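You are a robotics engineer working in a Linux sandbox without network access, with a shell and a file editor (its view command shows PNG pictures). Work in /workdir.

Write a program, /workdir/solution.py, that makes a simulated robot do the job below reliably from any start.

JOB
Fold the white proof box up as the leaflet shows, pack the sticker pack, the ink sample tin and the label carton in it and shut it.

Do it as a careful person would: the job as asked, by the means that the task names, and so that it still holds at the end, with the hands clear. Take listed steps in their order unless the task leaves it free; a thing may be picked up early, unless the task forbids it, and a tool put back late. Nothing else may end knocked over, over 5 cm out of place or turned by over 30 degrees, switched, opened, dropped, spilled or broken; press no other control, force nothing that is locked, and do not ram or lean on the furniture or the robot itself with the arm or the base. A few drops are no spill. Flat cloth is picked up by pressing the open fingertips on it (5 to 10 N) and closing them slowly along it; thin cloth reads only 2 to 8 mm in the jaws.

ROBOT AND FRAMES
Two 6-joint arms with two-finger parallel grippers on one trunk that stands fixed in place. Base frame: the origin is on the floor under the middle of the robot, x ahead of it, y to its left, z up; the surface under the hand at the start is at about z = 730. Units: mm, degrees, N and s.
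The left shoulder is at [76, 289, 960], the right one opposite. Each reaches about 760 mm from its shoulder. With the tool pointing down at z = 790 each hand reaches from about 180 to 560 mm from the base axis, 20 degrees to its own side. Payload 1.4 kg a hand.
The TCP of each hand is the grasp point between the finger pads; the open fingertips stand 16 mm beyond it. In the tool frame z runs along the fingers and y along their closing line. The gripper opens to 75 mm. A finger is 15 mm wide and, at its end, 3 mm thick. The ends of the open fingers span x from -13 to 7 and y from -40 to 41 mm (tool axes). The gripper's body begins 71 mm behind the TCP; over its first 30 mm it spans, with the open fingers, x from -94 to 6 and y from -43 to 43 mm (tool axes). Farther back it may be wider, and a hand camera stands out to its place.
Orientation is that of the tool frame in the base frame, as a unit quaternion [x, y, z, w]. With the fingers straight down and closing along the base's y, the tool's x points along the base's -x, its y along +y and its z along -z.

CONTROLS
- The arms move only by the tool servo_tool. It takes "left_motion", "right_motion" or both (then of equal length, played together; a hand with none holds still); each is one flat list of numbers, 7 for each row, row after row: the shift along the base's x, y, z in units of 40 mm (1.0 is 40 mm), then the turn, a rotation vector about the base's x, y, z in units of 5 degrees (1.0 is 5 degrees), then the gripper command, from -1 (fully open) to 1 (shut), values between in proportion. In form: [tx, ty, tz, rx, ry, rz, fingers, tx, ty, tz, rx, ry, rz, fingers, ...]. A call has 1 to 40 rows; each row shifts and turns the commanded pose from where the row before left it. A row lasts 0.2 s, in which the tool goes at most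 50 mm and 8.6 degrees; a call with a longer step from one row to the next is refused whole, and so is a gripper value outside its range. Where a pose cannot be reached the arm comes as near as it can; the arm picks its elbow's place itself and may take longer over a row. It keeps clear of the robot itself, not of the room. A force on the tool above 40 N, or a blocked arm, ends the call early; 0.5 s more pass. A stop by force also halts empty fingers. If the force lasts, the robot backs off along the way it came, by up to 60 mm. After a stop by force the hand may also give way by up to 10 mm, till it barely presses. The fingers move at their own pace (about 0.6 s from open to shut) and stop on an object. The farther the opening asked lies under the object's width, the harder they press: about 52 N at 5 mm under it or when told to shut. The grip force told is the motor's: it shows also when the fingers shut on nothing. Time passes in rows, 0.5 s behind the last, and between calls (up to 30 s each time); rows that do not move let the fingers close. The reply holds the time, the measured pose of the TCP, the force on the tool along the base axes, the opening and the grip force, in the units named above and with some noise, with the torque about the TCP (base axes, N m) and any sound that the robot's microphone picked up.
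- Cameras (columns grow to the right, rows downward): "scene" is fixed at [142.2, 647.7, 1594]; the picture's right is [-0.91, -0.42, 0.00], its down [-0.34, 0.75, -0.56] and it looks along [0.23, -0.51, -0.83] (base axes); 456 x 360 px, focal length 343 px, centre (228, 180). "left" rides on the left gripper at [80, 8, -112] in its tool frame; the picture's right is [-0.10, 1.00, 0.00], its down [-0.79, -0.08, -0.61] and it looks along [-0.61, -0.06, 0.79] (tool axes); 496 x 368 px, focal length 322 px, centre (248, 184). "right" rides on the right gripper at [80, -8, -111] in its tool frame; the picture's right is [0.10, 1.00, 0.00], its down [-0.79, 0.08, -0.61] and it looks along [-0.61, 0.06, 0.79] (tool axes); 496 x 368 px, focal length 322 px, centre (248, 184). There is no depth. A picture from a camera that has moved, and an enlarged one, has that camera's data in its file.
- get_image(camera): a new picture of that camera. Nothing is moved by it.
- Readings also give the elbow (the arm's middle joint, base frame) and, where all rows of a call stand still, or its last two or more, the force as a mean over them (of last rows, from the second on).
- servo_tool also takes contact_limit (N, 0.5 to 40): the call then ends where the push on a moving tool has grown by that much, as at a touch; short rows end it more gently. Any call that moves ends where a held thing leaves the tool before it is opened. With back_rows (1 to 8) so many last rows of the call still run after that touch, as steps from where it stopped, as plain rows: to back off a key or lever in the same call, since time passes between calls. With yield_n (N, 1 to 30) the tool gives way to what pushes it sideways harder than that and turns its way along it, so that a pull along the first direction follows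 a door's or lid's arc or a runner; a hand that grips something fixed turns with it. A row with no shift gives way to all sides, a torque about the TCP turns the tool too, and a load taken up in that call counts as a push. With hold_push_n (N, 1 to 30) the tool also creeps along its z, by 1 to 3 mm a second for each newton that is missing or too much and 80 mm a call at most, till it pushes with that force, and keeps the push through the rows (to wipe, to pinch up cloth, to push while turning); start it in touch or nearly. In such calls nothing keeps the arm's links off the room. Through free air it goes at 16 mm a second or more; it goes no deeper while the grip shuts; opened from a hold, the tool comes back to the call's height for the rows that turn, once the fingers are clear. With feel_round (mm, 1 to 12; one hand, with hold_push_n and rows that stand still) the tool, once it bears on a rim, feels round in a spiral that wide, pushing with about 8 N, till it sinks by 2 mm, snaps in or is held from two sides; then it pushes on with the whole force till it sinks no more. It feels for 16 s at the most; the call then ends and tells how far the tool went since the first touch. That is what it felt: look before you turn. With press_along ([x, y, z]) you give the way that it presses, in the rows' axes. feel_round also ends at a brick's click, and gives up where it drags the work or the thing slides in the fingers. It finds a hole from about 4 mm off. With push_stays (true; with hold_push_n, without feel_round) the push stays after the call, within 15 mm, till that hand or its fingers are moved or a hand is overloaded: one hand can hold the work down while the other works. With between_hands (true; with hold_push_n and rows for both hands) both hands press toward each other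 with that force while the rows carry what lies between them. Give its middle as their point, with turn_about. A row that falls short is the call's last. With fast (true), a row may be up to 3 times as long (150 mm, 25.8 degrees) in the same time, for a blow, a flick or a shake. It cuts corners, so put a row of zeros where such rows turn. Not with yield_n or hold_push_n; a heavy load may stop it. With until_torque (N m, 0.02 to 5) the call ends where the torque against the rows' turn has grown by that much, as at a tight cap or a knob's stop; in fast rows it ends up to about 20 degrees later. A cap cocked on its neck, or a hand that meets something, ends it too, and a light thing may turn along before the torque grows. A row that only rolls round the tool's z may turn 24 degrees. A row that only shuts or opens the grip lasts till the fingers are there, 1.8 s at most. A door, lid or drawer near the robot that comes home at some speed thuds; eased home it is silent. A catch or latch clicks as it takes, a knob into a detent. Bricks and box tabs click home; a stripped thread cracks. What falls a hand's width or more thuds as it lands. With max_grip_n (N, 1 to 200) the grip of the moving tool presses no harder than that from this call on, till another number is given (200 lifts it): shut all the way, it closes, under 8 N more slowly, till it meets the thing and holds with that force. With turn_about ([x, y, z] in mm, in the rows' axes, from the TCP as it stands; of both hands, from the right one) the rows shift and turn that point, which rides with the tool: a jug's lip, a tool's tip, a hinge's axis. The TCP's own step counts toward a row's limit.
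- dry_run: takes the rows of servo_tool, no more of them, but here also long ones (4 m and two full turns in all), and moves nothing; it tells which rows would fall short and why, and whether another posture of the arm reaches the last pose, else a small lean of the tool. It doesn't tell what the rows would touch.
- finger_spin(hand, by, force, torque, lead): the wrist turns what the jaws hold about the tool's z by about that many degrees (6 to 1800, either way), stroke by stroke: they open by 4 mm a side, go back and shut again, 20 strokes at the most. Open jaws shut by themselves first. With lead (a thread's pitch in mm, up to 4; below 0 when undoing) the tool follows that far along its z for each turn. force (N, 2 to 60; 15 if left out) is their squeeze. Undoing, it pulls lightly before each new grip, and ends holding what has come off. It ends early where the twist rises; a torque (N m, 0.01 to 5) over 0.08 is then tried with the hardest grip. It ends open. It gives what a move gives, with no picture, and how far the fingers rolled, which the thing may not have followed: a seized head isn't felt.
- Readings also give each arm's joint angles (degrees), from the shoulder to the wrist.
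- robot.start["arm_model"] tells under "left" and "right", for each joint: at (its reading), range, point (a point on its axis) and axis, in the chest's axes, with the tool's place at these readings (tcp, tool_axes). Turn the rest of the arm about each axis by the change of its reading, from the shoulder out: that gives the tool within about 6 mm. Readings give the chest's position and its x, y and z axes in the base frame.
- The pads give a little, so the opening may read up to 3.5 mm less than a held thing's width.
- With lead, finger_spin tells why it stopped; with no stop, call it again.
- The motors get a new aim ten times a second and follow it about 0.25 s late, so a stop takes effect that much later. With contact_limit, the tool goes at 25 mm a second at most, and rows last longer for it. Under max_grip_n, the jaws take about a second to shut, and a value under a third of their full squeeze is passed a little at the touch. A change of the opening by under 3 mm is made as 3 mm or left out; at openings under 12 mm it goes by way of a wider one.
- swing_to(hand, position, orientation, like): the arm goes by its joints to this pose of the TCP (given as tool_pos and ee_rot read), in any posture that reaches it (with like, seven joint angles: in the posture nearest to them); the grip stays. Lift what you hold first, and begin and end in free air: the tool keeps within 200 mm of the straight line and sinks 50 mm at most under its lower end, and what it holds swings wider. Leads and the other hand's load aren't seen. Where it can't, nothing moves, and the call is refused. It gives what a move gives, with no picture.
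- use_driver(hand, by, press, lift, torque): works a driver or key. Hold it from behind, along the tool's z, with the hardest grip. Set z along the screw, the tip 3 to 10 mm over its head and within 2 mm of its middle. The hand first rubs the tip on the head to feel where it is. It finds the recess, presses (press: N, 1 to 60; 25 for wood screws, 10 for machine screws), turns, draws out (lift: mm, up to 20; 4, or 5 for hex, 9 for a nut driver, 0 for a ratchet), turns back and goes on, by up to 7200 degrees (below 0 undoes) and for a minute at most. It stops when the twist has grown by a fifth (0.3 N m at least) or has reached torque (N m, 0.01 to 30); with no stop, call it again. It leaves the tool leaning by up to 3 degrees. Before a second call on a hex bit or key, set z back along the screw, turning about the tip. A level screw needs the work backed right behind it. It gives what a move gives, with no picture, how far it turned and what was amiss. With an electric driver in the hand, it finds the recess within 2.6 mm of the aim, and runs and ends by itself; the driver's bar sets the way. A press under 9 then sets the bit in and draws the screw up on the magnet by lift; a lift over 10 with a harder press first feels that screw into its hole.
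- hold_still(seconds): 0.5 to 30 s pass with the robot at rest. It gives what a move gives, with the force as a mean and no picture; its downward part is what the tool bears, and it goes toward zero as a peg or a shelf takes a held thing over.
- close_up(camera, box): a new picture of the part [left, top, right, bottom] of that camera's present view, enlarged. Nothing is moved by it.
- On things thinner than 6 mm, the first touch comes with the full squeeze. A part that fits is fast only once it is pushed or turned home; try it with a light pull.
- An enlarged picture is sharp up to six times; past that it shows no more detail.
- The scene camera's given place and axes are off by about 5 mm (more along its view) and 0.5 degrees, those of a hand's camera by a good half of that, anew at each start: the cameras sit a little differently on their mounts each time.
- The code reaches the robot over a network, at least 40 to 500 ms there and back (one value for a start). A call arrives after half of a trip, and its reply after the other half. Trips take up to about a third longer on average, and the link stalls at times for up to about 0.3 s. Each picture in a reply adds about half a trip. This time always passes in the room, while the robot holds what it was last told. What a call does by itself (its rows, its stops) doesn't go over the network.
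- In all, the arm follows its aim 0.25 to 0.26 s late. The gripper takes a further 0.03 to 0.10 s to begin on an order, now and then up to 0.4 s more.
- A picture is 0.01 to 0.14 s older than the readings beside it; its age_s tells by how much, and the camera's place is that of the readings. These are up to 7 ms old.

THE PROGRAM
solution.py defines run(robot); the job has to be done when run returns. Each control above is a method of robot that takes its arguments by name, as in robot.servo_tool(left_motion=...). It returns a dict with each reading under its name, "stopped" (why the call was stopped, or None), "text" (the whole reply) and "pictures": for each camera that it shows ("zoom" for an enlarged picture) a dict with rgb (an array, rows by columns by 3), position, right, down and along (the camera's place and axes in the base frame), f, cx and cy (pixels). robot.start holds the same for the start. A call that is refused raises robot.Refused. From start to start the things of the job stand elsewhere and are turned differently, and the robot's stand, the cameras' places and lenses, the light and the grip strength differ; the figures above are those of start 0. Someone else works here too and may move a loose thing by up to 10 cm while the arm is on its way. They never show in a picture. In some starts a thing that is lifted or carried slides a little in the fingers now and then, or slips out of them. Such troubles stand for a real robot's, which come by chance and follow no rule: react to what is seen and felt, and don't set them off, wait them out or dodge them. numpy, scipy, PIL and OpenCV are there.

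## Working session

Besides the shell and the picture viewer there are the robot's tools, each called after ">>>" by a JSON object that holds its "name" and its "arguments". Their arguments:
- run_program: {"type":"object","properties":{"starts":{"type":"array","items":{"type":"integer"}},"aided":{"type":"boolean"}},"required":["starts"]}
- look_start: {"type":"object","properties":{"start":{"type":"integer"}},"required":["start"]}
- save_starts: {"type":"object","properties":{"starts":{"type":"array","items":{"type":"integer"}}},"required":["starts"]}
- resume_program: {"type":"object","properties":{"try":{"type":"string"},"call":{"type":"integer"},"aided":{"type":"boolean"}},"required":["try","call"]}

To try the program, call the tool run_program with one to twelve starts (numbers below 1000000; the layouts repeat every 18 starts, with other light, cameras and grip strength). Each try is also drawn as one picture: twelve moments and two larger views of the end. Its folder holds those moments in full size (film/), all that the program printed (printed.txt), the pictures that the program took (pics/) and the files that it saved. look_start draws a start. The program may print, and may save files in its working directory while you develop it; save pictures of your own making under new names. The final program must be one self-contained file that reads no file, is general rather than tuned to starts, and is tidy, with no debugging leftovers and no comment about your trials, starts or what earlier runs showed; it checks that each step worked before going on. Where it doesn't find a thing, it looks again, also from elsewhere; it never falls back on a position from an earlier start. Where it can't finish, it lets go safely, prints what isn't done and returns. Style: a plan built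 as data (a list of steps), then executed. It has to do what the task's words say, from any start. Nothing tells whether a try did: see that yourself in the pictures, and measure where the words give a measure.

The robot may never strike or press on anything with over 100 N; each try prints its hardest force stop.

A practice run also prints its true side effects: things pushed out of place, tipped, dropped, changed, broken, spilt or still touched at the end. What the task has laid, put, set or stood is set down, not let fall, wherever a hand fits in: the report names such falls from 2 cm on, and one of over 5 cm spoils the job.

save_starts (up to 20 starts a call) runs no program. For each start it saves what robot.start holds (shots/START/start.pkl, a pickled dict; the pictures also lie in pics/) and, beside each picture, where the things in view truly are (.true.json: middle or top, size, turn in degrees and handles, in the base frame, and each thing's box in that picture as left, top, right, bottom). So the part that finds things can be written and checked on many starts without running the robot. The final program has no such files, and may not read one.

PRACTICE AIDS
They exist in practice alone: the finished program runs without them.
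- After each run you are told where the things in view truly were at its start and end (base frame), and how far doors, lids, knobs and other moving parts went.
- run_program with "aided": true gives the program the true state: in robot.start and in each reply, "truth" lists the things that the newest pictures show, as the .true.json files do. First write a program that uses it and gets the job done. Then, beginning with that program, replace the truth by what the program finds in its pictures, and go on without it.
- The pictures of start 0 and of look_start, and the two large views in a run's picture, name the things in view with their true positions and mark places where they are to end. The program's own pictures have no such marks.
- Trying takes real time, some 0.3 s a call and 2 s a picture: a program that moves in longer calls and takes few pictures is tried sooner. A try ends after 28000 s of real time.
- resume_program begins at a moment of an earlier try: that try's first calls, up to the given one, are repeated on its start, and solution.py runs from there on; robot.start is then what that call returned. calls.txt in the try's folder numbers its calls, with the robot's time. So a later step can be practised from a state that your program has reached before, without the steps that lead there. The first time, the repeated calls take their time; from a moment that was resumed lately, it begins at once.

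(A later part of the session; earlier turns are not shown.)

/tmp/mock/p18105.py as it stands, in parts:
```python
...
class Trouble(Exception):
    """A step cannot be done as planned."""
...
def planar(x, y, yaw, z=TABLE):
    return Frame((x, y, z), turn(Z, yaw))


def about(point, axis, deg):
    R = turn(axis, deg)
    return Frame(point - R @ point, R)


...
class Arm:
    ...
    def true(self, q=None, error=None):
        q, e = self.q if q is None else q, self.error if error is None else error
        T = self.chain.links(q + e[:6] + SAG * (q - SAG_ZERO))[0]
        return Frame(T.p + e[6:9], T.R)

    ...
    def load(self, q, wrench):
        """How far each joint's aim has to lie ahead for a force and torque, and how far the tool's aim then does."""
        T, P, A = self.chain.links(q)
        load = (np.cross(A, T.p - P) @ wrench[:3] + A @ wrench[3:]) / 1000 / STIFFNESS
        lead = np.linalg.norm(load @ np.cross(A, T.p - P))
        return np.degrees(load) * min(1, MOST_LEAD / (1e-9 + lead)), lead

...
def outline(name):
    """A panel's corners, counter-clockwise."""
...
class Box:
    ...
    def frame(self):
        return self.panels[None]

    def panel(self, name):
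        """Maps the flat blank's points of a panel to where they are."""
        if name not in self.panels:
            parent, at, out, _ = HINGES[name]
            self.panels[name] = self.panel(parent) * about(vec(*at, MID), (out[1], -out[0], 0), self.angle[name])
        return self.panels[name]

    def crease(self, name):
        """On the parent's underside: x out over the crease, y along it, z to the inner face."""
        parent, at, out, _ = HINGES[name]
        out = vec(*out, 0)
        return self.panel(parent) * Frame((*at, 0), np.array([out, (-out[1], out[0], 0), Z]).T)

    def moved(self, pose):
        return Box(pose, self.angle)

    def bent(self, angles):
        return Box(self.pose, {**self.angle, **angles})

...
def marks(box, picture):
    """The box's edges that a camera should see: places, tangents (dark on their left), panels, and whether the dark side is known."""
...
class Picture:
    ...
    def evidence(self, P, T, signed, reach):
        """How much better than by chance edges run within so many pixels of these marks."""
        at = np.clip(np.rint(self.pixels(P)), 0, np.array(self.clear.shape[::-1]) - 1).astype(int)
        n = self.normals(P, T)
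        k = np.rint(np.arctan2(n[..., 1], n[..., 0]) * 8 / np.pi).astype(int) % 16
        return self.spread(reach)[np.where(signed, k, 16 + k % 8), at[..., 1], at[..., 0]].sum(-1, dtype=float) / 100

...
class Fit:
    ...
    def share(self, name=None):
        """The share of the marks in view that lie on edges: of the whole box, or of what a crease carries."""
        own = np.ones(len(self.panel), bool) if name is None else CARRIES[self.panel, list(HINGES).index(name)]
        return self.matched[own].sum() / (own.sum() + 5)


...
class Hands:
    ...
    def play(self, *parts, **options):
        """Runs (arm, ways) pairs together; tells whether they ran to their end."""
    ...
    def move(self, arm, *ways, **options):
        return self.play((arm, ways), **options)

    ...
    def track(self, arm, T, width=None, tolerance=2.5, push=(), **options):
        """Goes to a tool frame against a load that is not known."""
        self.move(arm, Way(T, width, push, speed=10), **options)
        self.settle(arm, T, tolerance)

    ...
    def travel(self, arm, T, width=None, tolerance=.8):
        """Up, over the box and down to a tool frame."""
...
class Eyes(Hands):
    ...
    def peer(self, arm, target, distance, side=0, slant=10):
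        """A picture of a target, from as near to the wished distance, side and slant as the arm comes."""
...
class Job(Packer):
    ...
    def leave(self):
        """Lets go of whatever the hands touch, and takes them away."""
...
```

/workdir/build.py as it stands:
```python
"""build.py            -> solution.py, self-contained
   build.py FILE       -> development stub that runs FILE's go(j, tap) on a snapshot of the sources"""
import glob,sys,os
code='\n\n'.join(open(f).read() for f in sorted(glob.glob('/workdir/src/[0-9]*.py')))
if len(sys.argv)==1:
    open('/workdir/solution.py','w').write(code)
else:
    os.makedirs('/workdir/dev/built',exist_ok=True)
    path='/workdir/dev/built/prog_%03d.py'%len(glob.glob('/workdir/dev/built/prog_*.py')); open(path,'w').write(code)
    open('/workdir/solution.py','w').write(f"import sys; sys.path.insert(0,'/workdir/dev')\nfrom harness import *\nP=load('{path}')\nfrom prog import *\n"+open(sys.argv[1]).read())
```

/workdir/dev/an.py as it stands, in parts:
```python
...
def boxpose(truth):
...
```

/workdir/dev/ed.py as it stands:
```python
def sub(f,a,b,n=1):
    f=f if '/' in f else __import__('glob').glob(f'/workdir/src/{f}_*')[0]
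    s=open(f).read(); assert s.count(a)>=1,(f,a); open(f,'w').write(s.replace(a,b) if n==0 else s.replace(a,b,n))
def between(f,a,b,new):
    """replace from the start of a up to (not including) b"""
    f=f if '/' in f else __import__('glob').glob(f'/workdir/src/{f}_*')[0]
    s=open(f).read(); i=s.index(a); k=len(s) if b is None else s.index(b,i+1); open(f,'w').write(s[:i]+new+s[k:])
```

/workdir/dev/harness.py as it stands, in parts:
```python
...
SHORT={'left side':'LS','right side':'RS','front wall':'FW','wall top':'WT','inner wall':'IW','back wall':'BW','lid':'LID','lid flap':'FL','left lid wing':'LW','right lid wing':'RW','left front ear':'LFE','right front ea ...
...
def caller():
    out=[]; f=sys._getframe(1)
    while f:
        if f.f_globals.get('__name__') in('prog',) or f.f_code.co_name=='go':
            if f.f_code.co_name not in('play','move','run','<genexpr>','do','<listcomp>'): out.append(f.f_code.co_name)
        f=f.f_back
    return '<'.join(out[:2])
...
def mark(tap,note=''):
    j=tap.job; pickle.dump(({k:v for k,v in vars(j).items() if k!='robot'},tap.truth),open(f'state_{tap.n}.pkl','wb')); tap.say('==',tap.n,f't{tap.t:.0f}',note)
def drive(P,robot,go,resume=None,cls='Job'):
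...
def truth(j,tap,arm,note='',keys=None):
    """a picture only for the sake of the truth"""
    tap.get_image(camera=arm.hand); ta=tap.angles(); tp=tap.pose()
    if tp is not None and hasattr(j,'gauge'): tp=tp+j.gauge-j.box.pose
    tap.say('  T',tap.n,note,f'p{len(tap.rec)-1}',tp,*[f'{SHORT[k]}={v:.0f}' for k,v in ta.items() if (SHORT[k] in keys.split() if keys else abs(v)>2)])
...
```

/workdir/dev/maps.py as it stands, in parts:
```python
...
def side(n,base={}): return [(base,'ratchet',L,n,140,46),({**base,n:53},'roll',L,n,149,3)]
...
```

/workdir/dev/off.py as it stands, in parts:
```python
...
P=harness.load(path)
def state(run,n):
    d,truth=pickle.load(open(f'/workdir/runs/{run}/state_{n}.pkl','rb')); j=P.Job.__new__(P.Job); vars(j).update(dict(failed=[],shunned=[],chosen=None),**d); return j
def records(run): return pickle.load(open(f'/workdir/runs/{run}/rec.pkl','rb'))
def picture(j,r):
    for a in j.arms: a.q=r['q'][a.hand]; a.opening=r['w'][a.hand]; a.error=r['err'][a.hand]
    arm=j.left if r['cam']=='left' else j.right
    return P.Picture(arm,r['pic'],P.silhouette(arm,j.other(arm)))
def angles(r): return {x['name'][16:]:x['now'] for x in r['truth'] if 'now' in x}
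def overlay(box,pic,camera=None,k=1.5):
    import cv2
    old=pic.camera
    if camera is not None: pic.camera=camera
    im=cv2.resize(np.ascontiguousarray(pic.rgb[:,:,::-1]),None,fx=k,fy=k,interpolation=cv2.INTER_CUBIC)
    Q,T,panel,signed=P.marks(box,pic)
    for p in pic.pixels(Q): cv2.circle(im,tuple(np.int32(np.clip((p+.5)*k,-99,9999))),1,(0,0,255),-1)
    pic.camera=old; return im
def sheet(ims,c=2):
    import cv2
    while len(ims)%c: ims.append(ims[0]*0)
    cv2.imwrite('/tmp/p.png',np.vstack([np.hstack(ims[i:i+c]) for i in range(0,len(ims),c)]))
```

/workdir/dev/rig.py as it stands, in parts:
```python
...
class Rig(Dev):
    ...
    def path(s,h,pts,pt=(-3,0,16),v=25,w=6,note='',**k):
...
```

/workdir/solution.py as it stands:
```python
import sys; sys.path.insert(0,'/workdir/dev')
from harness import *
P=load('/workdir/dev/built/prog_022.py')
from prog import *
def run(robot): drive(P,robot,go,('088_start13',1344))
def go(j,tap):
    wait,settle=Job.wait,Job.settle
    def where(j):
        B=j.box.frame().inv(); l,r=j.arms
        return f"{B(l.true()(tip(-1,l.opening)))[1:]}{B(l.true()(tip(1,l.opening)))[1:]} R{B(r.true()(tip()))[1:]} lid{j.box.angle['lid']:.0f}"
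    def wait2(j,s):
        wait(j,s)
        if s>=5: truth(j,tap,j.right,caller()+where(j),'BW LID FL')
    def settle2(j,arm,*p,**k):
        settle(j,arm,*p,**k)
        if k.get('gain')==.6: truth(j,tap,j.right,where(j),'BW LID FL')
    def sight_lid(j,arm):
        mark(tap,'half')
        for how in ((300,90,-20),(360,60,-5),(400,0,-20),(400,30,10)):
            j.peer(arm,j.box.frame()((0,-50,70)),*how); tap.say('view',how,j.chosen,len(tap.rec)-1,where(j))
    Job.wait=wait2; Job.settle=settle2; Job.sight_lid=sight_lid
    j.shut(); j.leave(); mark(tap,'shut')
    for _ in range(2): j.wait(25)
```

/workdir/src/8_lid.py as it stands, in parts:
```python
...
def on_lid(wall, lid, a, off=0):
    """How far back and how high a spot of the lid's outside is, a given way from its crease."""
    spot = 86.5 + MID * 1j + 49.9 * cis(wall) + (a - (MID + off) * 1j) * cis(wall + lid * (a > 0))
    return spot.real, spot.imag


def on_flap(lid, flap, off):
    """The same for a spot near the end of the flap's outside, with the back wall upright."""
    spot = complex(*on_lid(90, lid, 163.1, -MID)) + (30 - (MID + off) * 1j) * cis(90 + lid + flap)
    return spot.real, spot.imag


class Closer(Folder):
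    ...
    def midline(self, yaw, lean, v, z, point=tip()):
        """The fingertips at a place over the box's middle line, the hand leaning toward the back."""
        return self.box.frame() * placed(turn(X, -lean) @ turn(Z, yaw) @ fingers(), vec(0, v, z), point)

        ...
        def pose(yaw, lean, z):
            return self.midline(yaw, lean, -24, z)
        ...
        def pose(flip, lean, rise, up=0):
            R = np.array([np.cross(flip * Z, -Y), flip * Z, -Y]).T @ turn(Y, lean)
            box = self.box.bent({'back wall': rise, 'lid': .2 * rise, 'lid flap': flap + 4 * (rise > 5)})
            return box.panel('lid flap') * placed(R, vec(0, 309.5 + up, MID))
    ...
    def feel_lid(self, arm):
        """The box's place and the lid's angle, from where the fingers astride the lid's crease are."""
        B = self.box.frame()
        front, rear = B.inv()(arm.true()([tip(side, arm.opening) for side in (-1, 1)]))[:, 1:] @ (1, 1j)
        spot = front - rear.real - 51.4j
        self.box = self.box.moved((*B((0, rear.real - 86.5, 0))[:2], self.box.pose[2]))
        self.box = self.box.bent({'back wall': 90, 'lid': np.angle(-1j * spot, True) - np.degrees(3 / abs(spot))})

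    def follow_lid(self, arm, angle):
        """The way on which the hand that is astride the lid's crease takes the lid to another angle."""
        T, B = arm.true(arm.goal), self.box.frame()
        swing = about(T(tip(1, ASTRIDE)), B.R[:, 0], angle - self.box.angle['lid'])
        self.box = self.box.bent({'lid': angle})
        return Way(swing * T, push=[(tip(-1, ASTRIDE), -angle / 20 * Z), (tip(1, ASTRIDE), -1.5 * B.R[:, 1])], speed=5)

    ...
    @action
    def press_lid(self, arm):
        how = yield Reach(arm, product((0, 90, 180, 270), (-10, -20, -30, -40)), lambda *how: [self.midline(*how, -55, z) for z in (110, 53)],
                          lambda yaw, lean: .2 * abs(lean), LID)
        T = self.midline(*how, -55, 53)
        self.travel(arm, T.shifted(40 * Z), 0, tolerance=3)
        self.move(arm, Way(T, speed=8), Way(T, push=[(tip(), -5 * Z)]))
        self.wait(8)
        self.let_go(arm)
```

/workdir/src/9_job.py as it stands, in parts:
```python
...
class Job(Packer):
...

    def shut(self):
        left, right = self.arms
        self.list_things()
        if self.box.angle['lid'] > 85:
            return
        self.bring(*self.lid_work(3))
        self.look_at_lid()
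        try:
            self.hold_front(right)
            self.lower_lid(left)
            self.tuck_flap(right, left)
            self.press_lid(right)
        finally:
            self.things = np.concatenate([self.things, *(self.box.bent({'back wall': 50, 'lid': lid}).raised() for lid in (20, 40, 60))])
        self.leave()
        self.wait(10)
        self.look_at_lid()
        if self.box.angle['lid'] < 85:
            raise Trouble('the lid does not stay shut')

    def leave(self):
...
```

```bash
cd /workdir; cat > /tmp/a.py <<'E'
import sys; sys.path.insert(0,'/workdir/dev')
from off import *
from an import boxpose
from itertools import product
ims=[]
run='092_start13'; j=state(run,1384); R=records(run)
pics=[picture(j,R[i]) for i in (4,5,6,7)]
box0=P.Box(R[4]['pose'],R[4]['angle'])
o,y=boxpose(R[4]['truth']); tp=np.array([o[0],o[1],y])+j.gauge; print(tp,box0.pose,{SHORT[k]:round(v) for k,v in angles(R[4]).items()})
def fit(box,ps):
    def score(lid,flap):
        b=box.bent({'lid':lid,'lid flap':flap}); return sum(p.evidence(*[P.marks(b,p)[i] for i in (0,1,3)],5) for p in ps)
    lid,flap=max(product(box.angle['lid']+np.arange(-8,9,2),box.angle['lid flap']+np.arange(-12,13,6)),key=lambda a:score(*a))
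    return P.Fit(box.bent({'lid':lid,'lid flap':flap}),ps,pose=(5,3,2),angles=[6 if n in('lid','lid flap') else 2 for n in P.HINGES],reaches=(7,5,4,3,2,2))
for sel in ((0,),(1,),(2,),(3,),(0,2),(0,3),(1,2)):
    out=[]
    for dl,df,dv in ((0,0,0),(5,7,2),(-5,-7,-2),(5,-7,-3),(-5,7,3)):
        b=box0.moved(box0.pose+(0,dv,0)).bent({'lid':65+dl,'lid flap':64+df}); f=fit(b,[pics[i] for i in sel]); a=f.box.angle
        t=box0.frame().inv()(f.box.panel('lid flap')((0,340.2,1.5)))
        out.append(f"{a['back wall']+a['lid']-90:.0f}/{a['lid flap']:.0f} tip{t[1]:.0f},{t[2]:.0f} s{f.share():.2f}")
        if len(sel)==1 and dl==0: ims.append(overlay(f.box,pics[sel[0]],f.cameras[0],k=1.6))
    print(sel,*out,sep=' | ')
print(box0.frame().inv()(box0.bent({'lid':65,'lid flap':64}).panel('lid flap')((0,340.2,1.5))))
sheet(ims)
E
python3 /tmp/a.py
```

```text
[360.3 115.3  -0.1] [364.3 115.1  -0.4] {'BW': 90, 'LID': 65, 'RBE': 90, 'LBE': 90, 'RW': 90, 'LW': 87, 'FL': 64, 'RS': 89, 'LS': 89, 'WT': 78, 'IW': 101}
(0,) | 68/51 tip-98,93 s0.70 | 68/55 tip-96,92 s0.69 | 67/52 tip-98,95 s0.64 | 67/52 tip-98,95 s0.66 | 68/55 tip-96,92 s0.62
(1,) | 68/77 tip-87,80 s0.69 | 68/72 tip-88,81 s0.65 | 68/75 tip-89,81 s0.71 | 67/45 tip-104,101 s0.63 | 68/75 tip-86,80 s0.67
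(2,) | 67/70 tip-92,85 s0.76 | 67/70 tip-91,85 s0.74 | 67/70 tip-93,85 s0.77 | 67/70 tip-93,86 s0.76 | 67/70 tip-91,85 s0.72
(3,) | 67/70 tip-91,85 s0.80 | 67/70 tip-90,85 s0.81 | 67/71 tip-92,85 s0.79 | 67/71 tip-92,85 s0.79 | 67/70 tip-90,84 s0.77
(0, 2) | 67/59 tip-95,91 s0.62 | 67/65 tip-93,89 s0.67 | 66/58 tip-96,94 s0.59 | 66/68 tip-94,90 s0.60 | 67/68 tip-92,88 s0.63
(0, 3) | 67/50 tip-100,96 s0.69 | 66/66 tip-92,89 s0.70 | 66/68 tip-93,90 s0.59 | 66/69 tip-93,90 s0.61 | 66/66 tip-92,89 s0.63
(1, 2) | 67/71 tip-91,85 s0.74 | 67/70 tip-91,85 s0.73 | 67/71 tip-92,85 s0.74 | 67/71 tip-92,85 s0.74 | 67/70 tip-91,85 s0.73
[  0.  -92.9  94.7]
```

View /tmp/p.png

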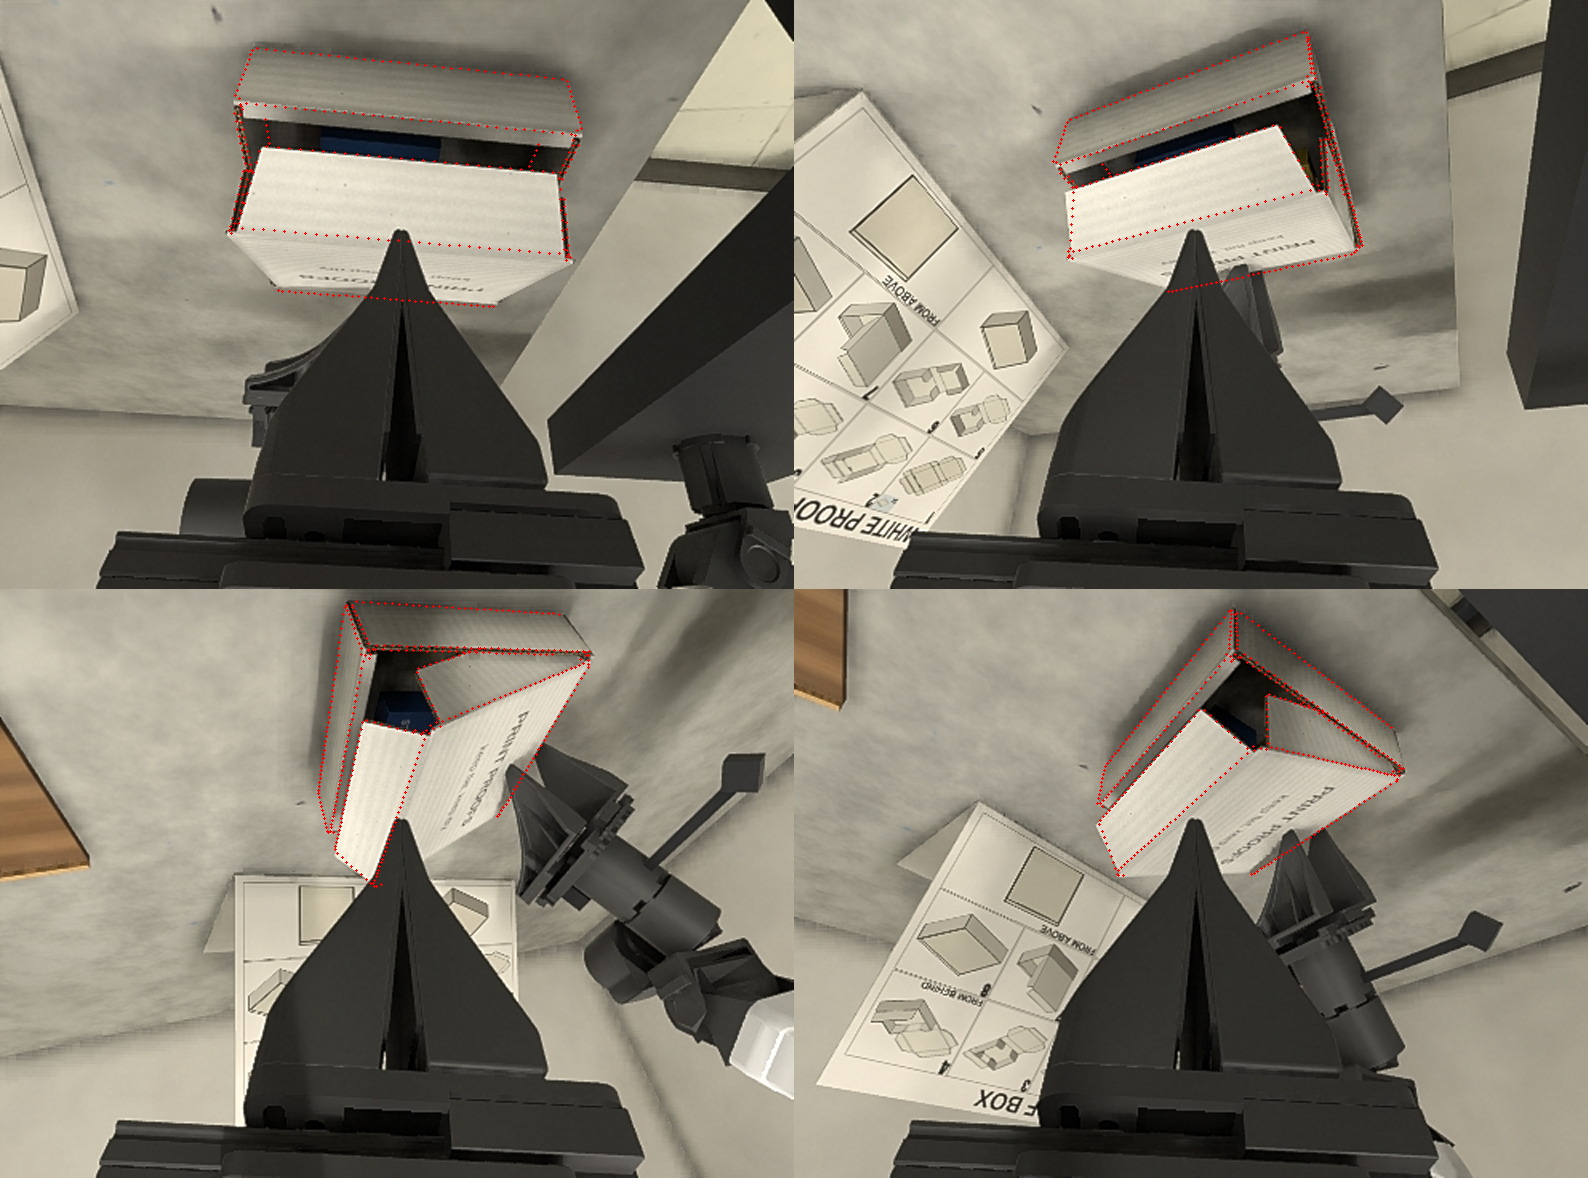

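```bash
cd /workdir; cat > /tmp/a.py <<'E'
import sys; sys.path.insert(0,'/workdir/dev')
from off import *
from an import boxpose
from itertools import product
ims=[]
run='092_start13'; j=state(run,1384); R=records(run)
pics=[picture(j,R[i]) for i in (4,5,6,7)]
box0=P.Box(R[4]['pose'],R[4]['angle'])
o,y=boxpose(R[6]['truth']); B=P.planar(o[0],o[1],y)
ta={**box0.angle,**angles(R[6])}; tb=P.Box((o[0],o[1],y),ta)
for t in R[6]['truth']:
    n=t['name'][16:]
    if n in ('lid','lid flap','back wall','left lid wing','front wall'):
        c=P.outline(n); mid=(c.min(0)+c.max(0))/2
        print(n,t['now'],B.inv()(t['middle']),B.inv()(tb.panel(n)((*mid,1.5))),t.get('size'))
for i in (2,3):
    f=P.Fit(P.Box(box0.pose,ta),[pics[i]],pose=(5,3,2),angles=0,reaches=(7,5,4,3,2,2))
    print(f.box.pose,f.share())
    im=overlay(f.box,pics[i],f.cameras[0],k=4); ims.append(im[0:800,700:1560])
sheet(ims)
E
python3 /tmp/a.py
```

```text
Traceback (most recent call last):
  File "/tmp/a.py", line 15, in <module>
    print(n,t['now'],B.inv()(t['middle']),B.inv()(tb.panel(n)((*mid,1.5))),t.get('size'))
                             ~^^^^^^^^^^
KeyError: 'middle'
```

View /tmp/p.png

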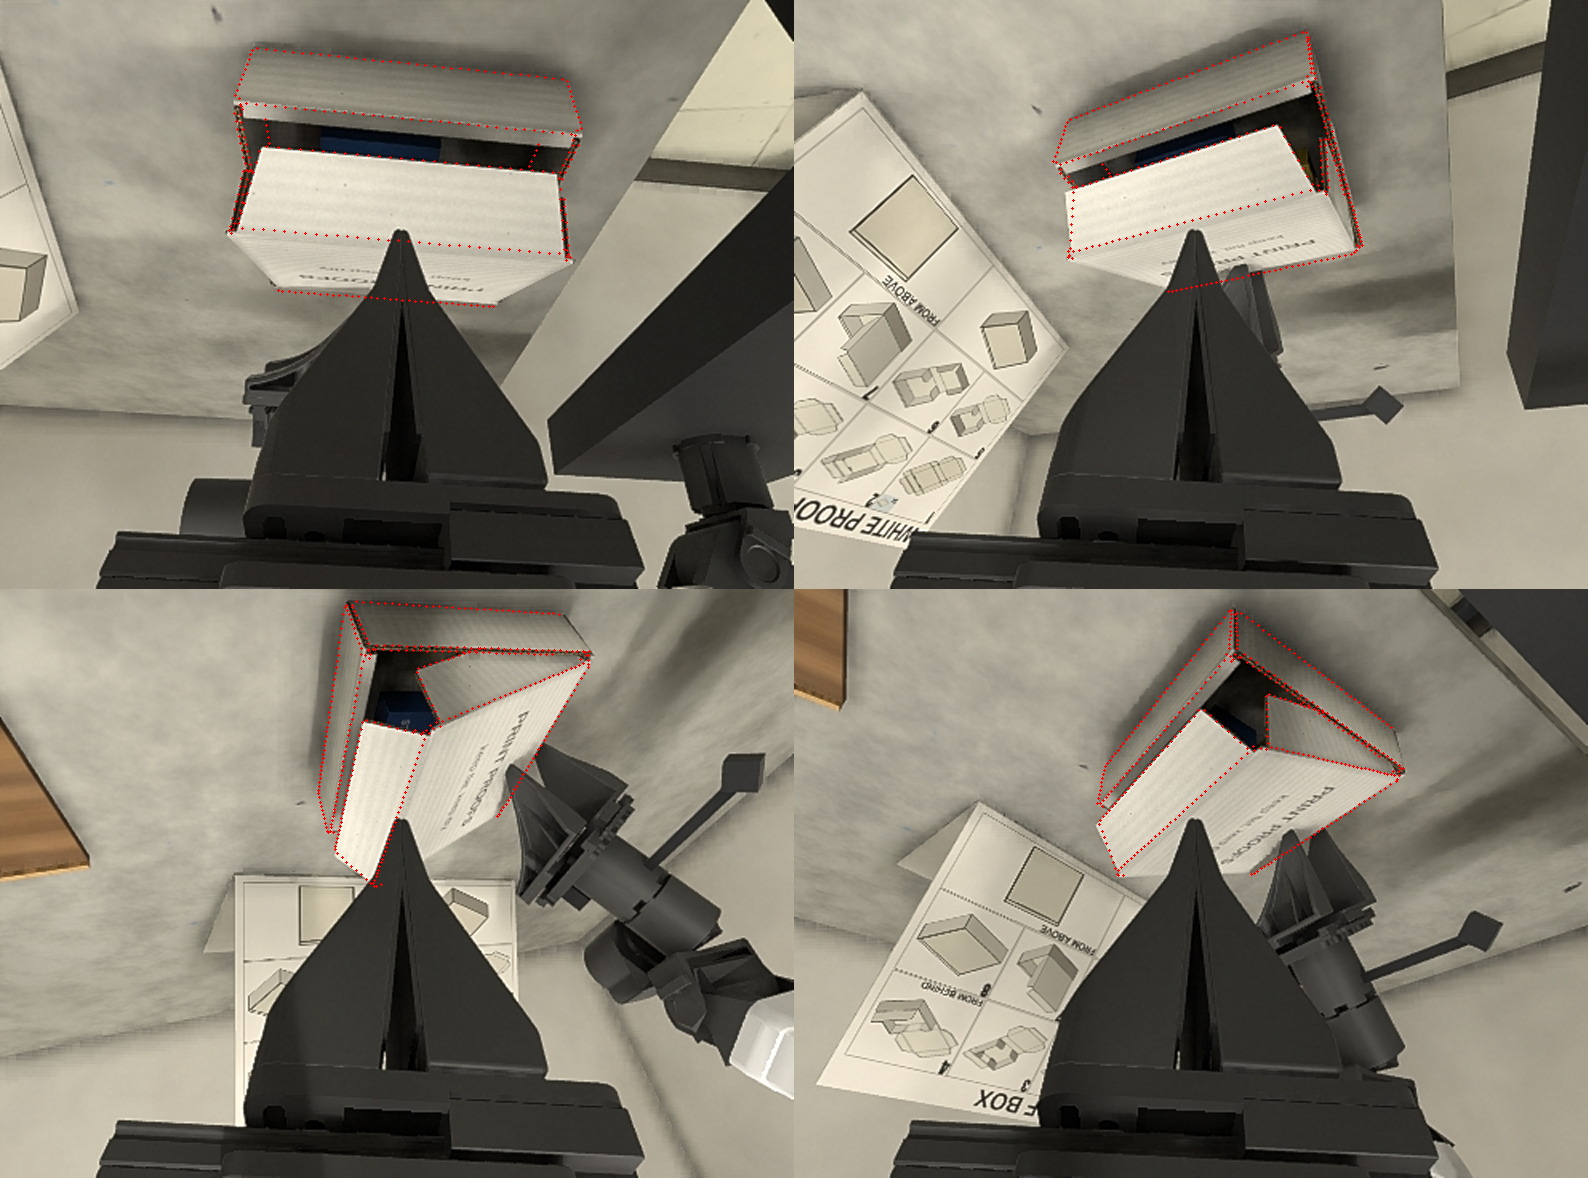

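```bash
cd /workdir; python3 - <<'E'
import pickle,sys
R=pickle.load(open('runs/092_start13/rec.pkl','rb'))
for t in R[6]['truth']:
    if t['name'].endswith(('flap','lid','back wall')): print(t)
E
sed -i "s/t\['middle'\]/t.get('centre',t.get('pos',t.get('position',(0,0,0))))/" /tmp/a.py; python3 /tmp/a.py
```

```text
{'name': 'white proof box back wall', 'centre': [371.0, 204.0, 757.0], 'moves': 'turns', 'axis': [1.0, 0.0, 0.0], 'pivot': [371.0, 204.0, 731.0], 'now': 90.5, 'shut_open': [90.0, 0.0]}
{'name': 'white proof box lid', 'centre': [370.0, 129.0, 815.0], 'moves': 'turns', 'axis': [1.0, 0.0, 0.0], 'pivot': [371.0, 203.0, 781.0], 'now': 65.2, 'shut_open': [90.0, 0.0]}
{'name': 'white proof box lid flap', 'centre': [370.0, 39.0, 835.0], 'handles': [[370.0, 29.0, 827.0]], 'moves': 'turns', 'axis': [1.0, 0.0, 0.0], 'pivot': [370.0, 55.0, 849.0], 'now': 64.4, 'shut_open': [90.0, 0.0]}
back wall 90.5 [ 1. 87. 27.] [ 0.  86.3 26.4] None
lid 65.2 [ 0. 12. 85.] [ 0.  11.7 85. ] None
left lid wing 86.8 [-88.   2.  69.] [-87.9   4.5  65.7] None
lid flap 64.4 [  0. -78. 105.] [  0.  -78.2 105.4] None
[364.4 114.3  -0.4] 0.5707687902147701
[364.3 114.6  -0.5] 0.5847534324556565
```

View /tmp/p.png

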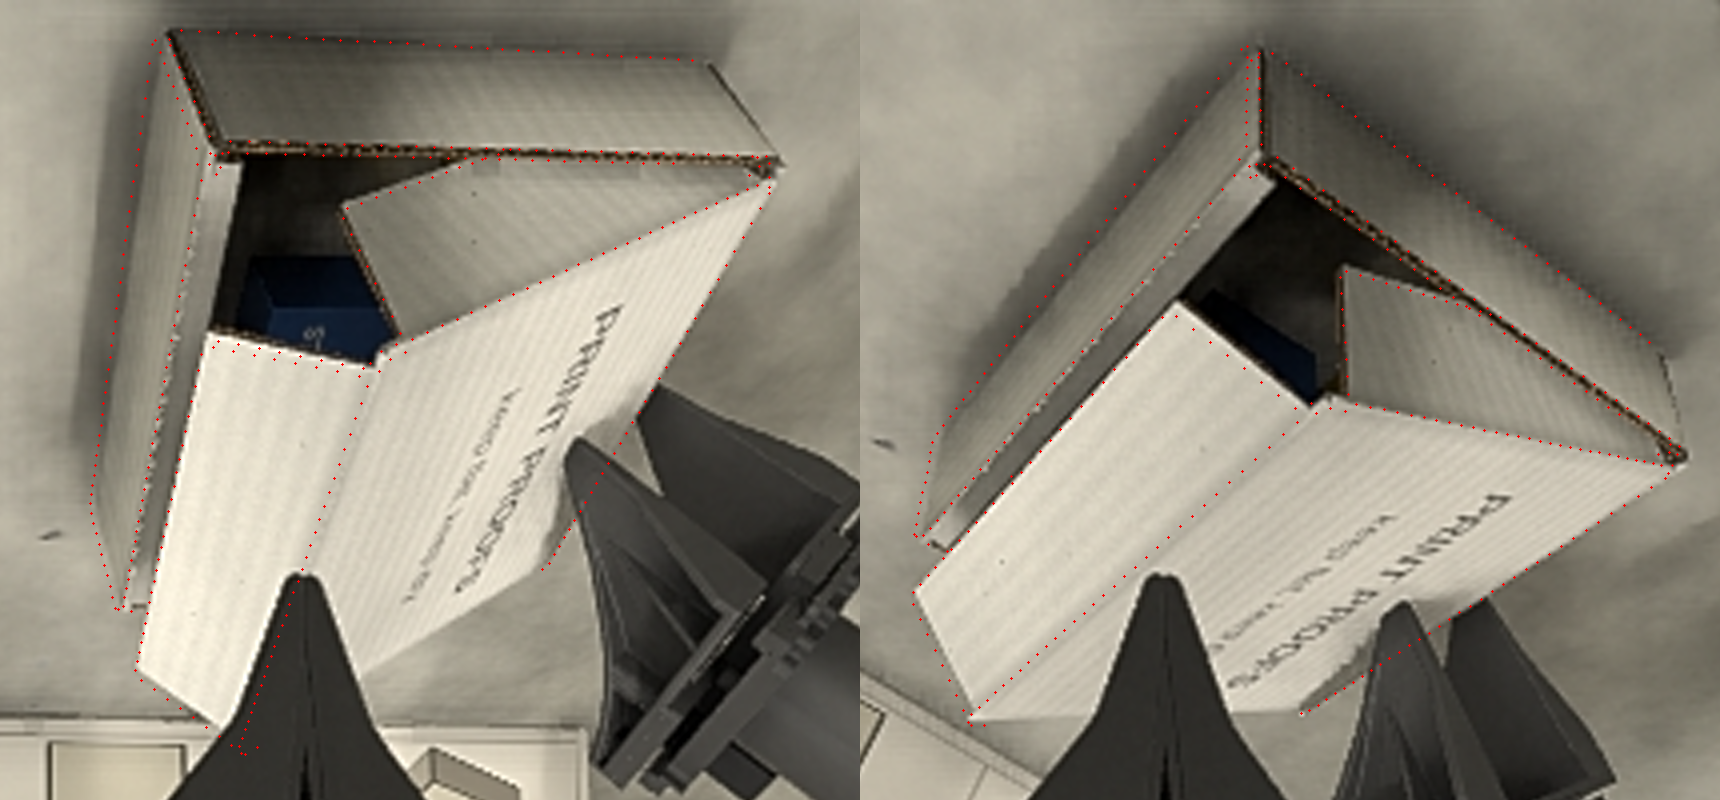

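```bash
cd /workdir; python3 - <<'E'
import sys; sys.path.insert(0,'dev')
from ed import *
between('8',"    def follow_lid","    @action\n    def press_lid",'''    def sight_lid(self, arm):
        """Corrects the half-shut lid's angle by a picture from the side."""
        picture, lid = self.peer(arm, self.box.frame()((0, -50, 70)), 400, 15, -20), self.box.angle['lid']
        fit = max((Fit(self.box.bent({'lid': lid + by}), [picture], (5, 3, 2), [6 if name in LID[:2] else 2 for name in HINGES], reaches=(7, 5, 4, 3, 2, 2))
                   for by in (-6, -3, 0, 3, 6)), key=Fit.share)
        if fit.share() > .62:
            self.box = self.box.bent({'lid': fit.box.angle['back wall'] + fit.box.angle['lid'] - 91})

    def follow_lid(self, arm, angle, down, forward):
        """The way on which the hand that is astride the lid's crease takes the lid to another angle, with its fingers' forces."""
        T, B = arm.true(arm.goal), self.box.frame()
        swing = about(T(tip(1, ASTRIDE)), B.R[:, 0], angle - self.box.angle['lid'])
        self.box = self.box.bent({'lid': angle})
        return Way(swing * T, push=[(tip(-1, ASTRIDE), -down * Z), (tip(1, ASTRIDE), -forward * B.R[:, 1])], rows=5)

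    def tuck_flap(self, arm, holder):
        """While the other hand is astride the lid's crease, a fingertip bends the flap back and leads it down behind the front wall."""
        def at(v, z):
            return self.midline(*self.front, v, z)
        self.feel_lid(holder)
        holder.extra[:], holder.goal = 0, holder.q
        self.move(holder, self.follow_lid(holder, self.box.angle['lid'], 3.3, 1.5))
        self.move(arm, Way(at(-80, 54), rows=3), Way(at(-84, 58)), Way(at(-135, 62)))
        self.feel_lid(holder)
        self.sight_lid(arm)
        lid, flap = self.box.angle['lid'], min(self.box.angle['lid flap'], 62)
        v, z = on_flap(lid, flap - 8, 3)
        self.travel(arm, at(v - 16, z + 8), 0, tolerance=2)
        self.track(arm, at(v, z), tolerance=1.5)
        # the lid's angle, the holding hand's forces down and forward, the fingertip's place and its push
        path = [(lid, 2.5, 2.5, on_flap(lid, flap + 10, -2), 1), (lid + 1, 1.5, 4.5, on_flap(lid + 1, 88, -2), 3),
                (lid + 2, 2.5, 6, on_flap(lid + 2, 108, -2), 4), (max(lid + 3, 72), 4, 5.5, (-68, 74), 4), (77, 4.5, 5, (-70, 63), 4), (81, 4.5, 5, (-73, 56), 3)]
        for lid, down, forward, spot, push in path:
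            self.play((holder, [self.follow_lid(holder, lid, down, forward)]), (arm, [Way(at(*spot), push=[(tip(), push * self.box.frame().R[:, 1])], rows=5)]))
            self.settle(arm, at(*spot), 3, tries=2)
            self.settle(holder, holder.true(holder.goal), 2.5, tries=2, gain=.6)
        arm.extra[:] = holder.extra[:] = 0
        self.play((holder, [self.follow_lid(holder, 86, 5, 1)]), (arm, [Way(at(-84, 60), rows=5), Way(at(-115, 72))]))
        self.feel_lid(holder)
        if self.box.angle['lid'] < 78:
            raise Trouble('the flap has not gone in')
        self.box = self.box.bent({'lid': 90, 'lid flap': 86})

''')
sub('8',"(30 - (MID + off) * 1j)","(34 - (MID + off) * 1j)")
sub('8',"Way(T, push=[(tip(), -5 * Z)]))","Way(T, push=[(tip(), -4 * Z)]))")
sub('9',"""        if self.box.angle['lid'] > 85:
            return
""","""        if self.is_shut():
            return
""")
sub('9',"""        if self.box.angle['lid'] < 85:
            raise Trouble('the lid does not stay shut')
""","""        if not self.is_shut():
            raise Trouble('the lid does not stay shut')
""")
sub('9',"""    def shut(self):""","""    def is_shut(self):
        return self.box.angle['back wall'] + self.box.angle['lid'] > 172

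    def shut(self):""")
E
cat > dev/x_shut.py <<'E'
def run(robot): drive(P,robot,go,('088_start13',1344))
def go(j,tap):
    wait,settle=Job.wait,Job.settle
    def where(j):
        B=j.box.frame().inv(); l,r=j.arms
        return f"{B(l.true()(tip(-1,l.opening)))[1:]}{B(l.true()(tip(1,l.opening)))[1:]} R{B(r.true()(tip()))[1:]} lid{j.box.angle['lid']:.0f}"
    def wait2(j,s):
        wait(j,s)
        if s>=5: truth(j,tap,j.right,caller()+where(j),'BW LID FL')
    def settle2(j,arm,*p,**k):
        settle(j,arm,*p,**k)
        if k.get('gain')==.6: truth(j,tap,j.right,where(j),'BW LID FL')
    Job.wait=wait2; Job.settle=settle2
    j.shut(); j.leave(); mark(tap,'shut')
E
python3 build.py dev/x_shut.py
```

```text
(no output)
```

>>> {"name": "resume_program", "arguments": {"try": "088_start13", "call": 1344, "aided": true}}

```text
start 13: the program ran to its end; ended at 2513 s after 93 calls; force stops 0; side effects: none; picture: runs/093_start13/film.png
truly, at the start (base frame, mm): white proof box middle [362.0, 59.0, 731.0], turned -11.0 degrees; sticker pack middle [306.0, -268.0, 749.0], turned -82.0 degrees; white proof box inside top [362.0, 61.0, 733.0], turned -11.0 degrees; ink sample tin middle [394.0, -265.0, 753.0], turned -85.0 degrees; label carton middle [483.0, -249.0, 752.0], turned -89.0 degrees; white proof box left side middle [247.0, 81.0, 731.0], turned to 0.0 degrees (shut 90.0, open 0.0); proofs board middle [398.0, -260.0, 737.0], turned -85.0 degrees; white proof box left front ear middle [226.0, -29.0, 731.0], turned to -0.0 degrees (shut 90.0, open 0.0); white proof box front wall middle [340.0, -51.0, 731.0], turned to -0.0 degrees (shut 90.0, open 0.0); white proof box inner wall middle [330.0, -106.0, 731.0], turned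 to -0.0 degrees (shut 90.0, open 0.0); white proof box wall top middle [335.0, -79.0, 731.0], turned to -0.0 degrees (shut 90.0, open 0.0); white proof box left back ear middle [269.0, 190.0, 731.0], turned to 0.0 degrees (shut 90.0, open 0.0); white proof box back wall middle [383.0, 169.0, 731.0], turned to -0.0 degrees (shut 90.0, open 0.0); white proof box right side middle [476.0, 37.0, 731.0], turned to 0.0 degrees (shut 90.0, open 0.0); white proof box right front ear middle [455.0, -74.0, 731.0], turned to -0.0 degrees (shut 90.0, open 0.0); white proof box right back ear middle [497.0, 146.0, 731.0], turned to 0.0 degrees (shut 90.0, open 0.0)
truly, at the end (base frame, mm): white proof box middle [369.0, 105.0, 731.0], turned -1.0 degrees; sticker pack middle [339.0, 137.0, 743.0], turned 0.0 degrees; white proof box inside top [369.0, 106.0, 733.0], turned -1.0 degrees; ink sample tin middle [417.0, 137.0, 747.0], turned -37.0 degrees; label carton middle [384.0, 78.0, 746.0], turned 179.0 degrees; white proof box lid flap middle [370.0, 175.0, 937.0], turned to 59.6 degrees (shut 90.0, open 0.0); white proof box left lid wing middle [282.0, 190.0, 850.0], turned to 86.2 degrees (shut 90.0, open 0.0); white proof box lid middle [370.0, 209.0, 850.0], turned to 50.8 degrees (shut 90.0, open 0.0); white proof box left side middle [277.0, 105.0, 757.0], turned to 89.0 degrees (shut 90.0, open 0.0); white proof box wall top middle [368.0, 21.0, 782.0], turned to 77.9 degrees (shut 90.0, open 0.0); white proof box left back ear middle [306.0, 190.0, 757.0], turned to 86.2 degrees (shut 90.0, open 0.0); white proof box inner wall middle [368.0, 25.0, 758.0], turned to 101.1 degrees (shut 90.0, open 0.0); white proof box front wall middle [368.0, 18.0, 757.0], turned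 to 89.6 degrees (shut 90.0, open 0.0); white proof box right lid wing middle [457.0, 189.0, 850.0], turned to 89.6 degrees (shut 90.0, open 0.0); white proof box back wall middle [370.0, 208.0, 751.0], turned to 49.5 degrees (shut 90.0, open 0.0); white proof box right back ear middle [434.0, 189.0, 757.0], turned to 86.2 degrees (shut 90.0, open 0.0)
truly, parts that move: white proof box left side turns from 90 (shut) to 0 (open) degrees: 0 at the start, 0 to 89 on the way, 89 at the end; white proof box left front ear turns from 90 (shut) to 0 (open) degrees: -0 at the start, -0 to 89.8 on the way, 89.8 at the end; white proof box front wall turns from 90 (shut) to 0 (open) degrees: -0 at the start, -0 to 89.6 on the way, 89.6 at the end; white proof box inner wall turns from 90 (shut) to 0 (open) degrees: -0 at the start, -0 to 101.1 on the way, 101.1 at the end; white proof box wall top turns from 90 (shut) to 0 (open) degrees: -0 at the start, -0 to 77.9 on the way, 77.9 at the end; white proof box left back ear turns from 90 (shut) to 0 (open) degrees: 0 at the start, 0 to 90.8 on the way, 86.2 at the end; white proof box back wall turns from 90 (shut) to 0 (open) degrees: -0 at the start, -0 to 90.5 on the way, 49.5 at the end; white proof box right side turns from 90 (shut) to 0 (open) degrees: 0 at the start, 0 to 89 on the way, 89 at the end
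```

```bash
cd /workdir; grep -v "travel<\|settle<\|choose" runs/093_start13/log.txt | sed 's/  */ /g; s/ dq.*//' | cut -c1-170 | sed -n 10,75p
```

```text
 T 1374 lower_lid<shut[47.3 65.1][84.4 40.7] R[-84.8 46.4] lid19 p2 [-3.1 0.1 0.4] BW=90 LID=66 FL=64
 1375 tuck_flap<shut l [-0.3 69.3 53. ] miss [-0.1 1.4 0. ] w 44.2 F [1. 2. 3.]
 1376 tuck_flap<shut r [ -2.8 -135.8 59.5] miss [-2.9 -0.8 -2.5] w 0.0 F [0. 2. 0.]
 1384 track<tuck_flap r [ 1. -92.6 108.3] miss [1. 1.9 4.9] w 0.0 F [-2. -2. -0.]
 1388 tuck_flap<shut l [-0.1 67.1 53.1] miss [0.1 0.5 0.2] w 44.2 F [1. 2. 2.]
 1388 tuck_flap<shut r [ -3.5 -86.4 89.7] miss [-3.6 -1.3 -1.2] w 0.0 F [-1. -2. 1.]
 T 1391 [48.6 65.2][85.6 41. ] R[-84.5 89.9] lid66 p4 [-3.1 -0.2 0.4] BW=90 LID=66 FL=72
 1392 tuck_flap<shut l [-1.1 65. 53.5] miss [-0.9 -1.3 0.9] w 44.2 F [-1. 3. -0.]
 1392 tuck_flap<shut r [ 1.2 -75.9 86.4] miss [1.1 1.8 3.4] w 0.0 F [-0. -4. 1.]
 T 1395 [46. 65.6][82.9 41.4] R[-76.4 83.9] lid67 p5 [-3.1 -2.2 0.4] BW=90 LID=66 FL=94
 1396 tuck_flap<shut l [-1.1 60.3 54.4] miss [-0.9 -5.8 2.1] w 44.2 F [2. 4. 1.]
 1396 tuck_flap<shut r [ -0.3 -67.4 74.7] miss [-0.4 -0.7 -2.7] w 0.0 F [-2. -3. 1.]
 T 1399 [41.8 67. ][78.5 43.1] R[-67.4 74.7] lid68 p6 [-4.1 -7.2 0.4] BW=90 LID=64 FL=116
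 1400 tuck_flap<shut l [-1. 60.9 54.9] miss [-0.9 -4.6 3.7] w 43.8 F [1. 3. 3.]
 1400 tuck_flap<shut r [ -0. -67.3 71.9] miss [-0.1 0.7 -2.1] w 0.0 F [ 0. -1. 1.]
 T 1403 [42.3 65.3][81.1 44.2] R[-67.3 71.9] lid72 p7 [-4.1 -7.2 0.4] BW=90 LID=65 FL=116
 1404 tuck_flap<shut l [-0.8 61.5 53.6] miss [-0.8 -3.1 4.2] w 44.2 F [0. 3. 6.]
 1404 tuck_flap<shut r [ -0.2 -69.8 59.6] miss [-0.2 0.1 -3.4] w 0.0 F [ 1. -1. 0.]
 T 1409 [41.6 61.6][82.2 44.1] R[-69.6 59.9] lid77 p8 [-4.1 -7.2 0.4] BW=90 LID=70 FL=115
 1410 tuck_flap<shut l [-0.8 61.8 52.2] miss [-0.8 -2.2 4.1] w 44.2 F [-2. 3. 9.]
 1410 tuck_flap<shut r [ 0.3 -75.6 52.1] miss [ 0.2 -2.6 -4. ] w 0.0 F [ 1. 0. -1.]
 T 1415 [41. 59.6][82.6 44.7] R[-75.9 52.3] lid81 p9 [-4.1 -7.2 0.4] BW=90 LID=72 FL=107
 1416 tuck_flap<shut l [-1.4 58.9 49.8] miss [-1.4 -4.5 3.6] w 44.2 F [-1. 1. 6.]
 1416 tuck_flap<shut r [ -1.6 -116.2 71.7] miss [-1.6 -1.2 -0.3] w 0.0 F [ 2. 1. -1.]
 1419 press_lid<shut r [ -0.3 -55.1 57.9] miss [-0.3 -0.1 4.9] w 0.0 F [-1. -1. 5.]
 T 1421 press_lid<shut[45.6 50.4][88.5 39.7] R[-54.8 57.3] lid90 p10 [-5. -3. -0.6] BW=90 LID=86 FL=37
 1422 let_go<press_lid r [ -1.9 -54.6 59.7] miss [-1.5 0.1 2.4] w 0.0 F [-1. -2. -1.]
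 1423 let_go<press_lid r [ -2.3 -71.6 143.6] miss [-1.9 -1.1 -2.3] w 0.0 F [ 1. -0. -3.]
 1424 let_go<leave l [-1.3 66.2 46.7] miss [-0.2 -0.8 1.6] w 64.0 F [-0. 0. 2.]
 1425 let_go<leave l [ -0.8 88.2 130.2] miss [-0.8 -0.6 -2.2] w 64.0 F [ 0. 0. -1.]
 T 1429 shut<go[339.6 153.8][403.6 153.8] R[-438.9 185.7] lid90 p11 [-5. -6. -0.6] BW=50 LID=51 FL=60
 press_lid[90,-10] p12-13 t2513 [362.2 101.9 -0.5] e[ 3. -1.4 0.6] s0.75 WT=88(78) IW=89(101) BW=51(50) LID=50(51) FL=62(60)
Traceback (most recent call last):
 File "/workdir/dev/harness.py", line 103, in drive
 try: go(j,tap)
 ~~^^^^^^^
 File "solution.py", line 18, in go
 j.shut(); j.leave(); mark(tap,'shut')
 ~~~~~~^^
 File "/workdir/dev/built/prog_023.py", line 1786, in shut
 raise Trouble('the lid does not stay shut')
prog.Trouble: the lid does not stay shut

end 1437 t2513
```

```bash
cd /workdir; python3 - <<'E'
import sys; sys.path.insert(0,'dev')
from ed import *
between('8',"    def feel_lid","    @action\n    def press_lid",'''    def feel_lid(self, arm):
        """Notes the box's place from where the fingers astride the lid's crease are, and tells the lid's angle."""
        B = self.box.frame()
        front, rear = B.inv()(arm.true()([tip(side, arm.opening) for side in (-1, 1)]))[:, 1:] @ (1, 1j)
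        self.box = self.box.moved((*B((0, rear.real - 86.5, 0))[:2], self.box.pose[2]))
        return np.angle(-1j * (front - rear.real - 51.4j), True) - 4

    def sight_lid(self, arm, angle):
        """Notes the half-shut lid's angle, near a given one, from a picture from the side."""
        picture = self.peer(arm, self.box.frame()((0, -50, 70)), 400, 15, -20)
        fit = max((Fit(self.box.bent({'lid': angle + by}), [picture], (5, 3, 2), [6 if name in LID[:2] else 2 for name in HINGES], reaches=(7, 5, 4, 3, 2, 2))
                   for by in (-6, -3, 0, 3, 6)), key=Fit.share)
        self.box = self.box.bent({'lid': fit.box.angle['back wall'] + fit.box.angle['lid'] - 91 if fit.share() > .62 else angle})

    def follow_lid(self, arm, angle, down, forward):
        """The way on which the hand that is astride the lid's crease takes the lid to another angle, with its fingers' forces."""
        T, B = arm.true(arm.goal), self.box.frame()
        swing = about(T(tip(1, ASTRIDE)), B.R[:, 0], angle - self.box.angle['lid'])
        self.box = self.box.bent({'lid': angle})
        return Way(swing * T, push=[(tip(-1, ASTRIDE), -down * Z), (tip(1, ASTRIDE), -forward * B.R[:, 1])], rows=5)

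    def lead_flap(self, arm, holder, depth):
        """A fingertip bends the flap back, so far from its crease, and goes down with it to the front wall's top."""
        at, lid, flap = partial(self.midline, *self.front), self.box.angle['lid'], min(self.box.angle['lid flap'], 62)
        v, z = on_flap(lid, flap - 8, depth, 3)
        self.travel(arm, at(v - 16, z + 8), 0, tolerance=2)
        self.track(arm, at(v, z), tolerance=1.5)
        path = [(lid, 3, 2, on_flap(lid, flap + 10, depth), 1), (lid + 1, 2.5, 3.5, on_flap(lid + 1, 90, depth), 3),
                *((angle, 4.5, 4.5, on_flap(angle, 105, depth - 7), 4) for angle in np.linspace(lid + 5, 80, 4))]
        for angle, down, forward, spot, push in path:
            T = at(spot[0], max(spot[1], 56))
            self.play((holder, [self.follow_lid(holder, angle, down, forward)]), (arm, [Way(T, push=[(tip(), push * self.box.frame().R[:, 1])], rows=5)]))
            self.settle(arm, T, 3, tries=2)
            self.settle(holder, holder.true(holder.goal), 2.5, tries=2, gain=.6)
        arm.extra[:] = holder.extra[:] = 0

    def tuck_flap(self, arm, holder):
        """Brings the flap in behind the front wall while the other hand is astride the lid's crease."""
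        at = partial(self.midline, *self.front)
        holder.extra[:], holder.goal = 0, holder.q
        self.move(holder, self.follow_lid(holder, self.box.angle['lid'], 3.3, 1.5))
        self.move(arm, Way(at(-80, 54), rows=3), Way(at(-84, 58)), Way(at(-135, 62)))
        for depth in (31, 26, 21):
            felt = self.feel_lid(holder)
            self.sight_lid(arm, felt)
            bias = self.box.angle['lid'] - felt
            self.lead_flap(arm, holder, depth)
            inside = self.feel_lid(holder) + bias > 76
            self.play((holder, [self.follow_lid(holder, *((86, 5, 1) if inside else (65, 3, 1.5)))]), (arm, [Way(at(-86, 62), rows=5), Way(at(-125, 72))]))
            if inside:
                self.feel_lid(holder)
                self.box = self.box.bent({'lid': 90, 'lid flap': 86})
                return
        raise Trouble('the flap does not go in')

''')
between('8',"def on_flap","class Closer",'''def on_flap(lid, flap, depth, off=-2):
    """The same for a spot of the flap's outside, with the back wall upright."""
    spot = complex(*on_lid(90, lid, 163.1, -MID)) + (depth - (MID + off) * 1j) * cis(90 + lid + flap)
    return spot.real, spot.imag


''')
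E
python3 build.py dev/x_shut.py
```

```text
(no output)
```

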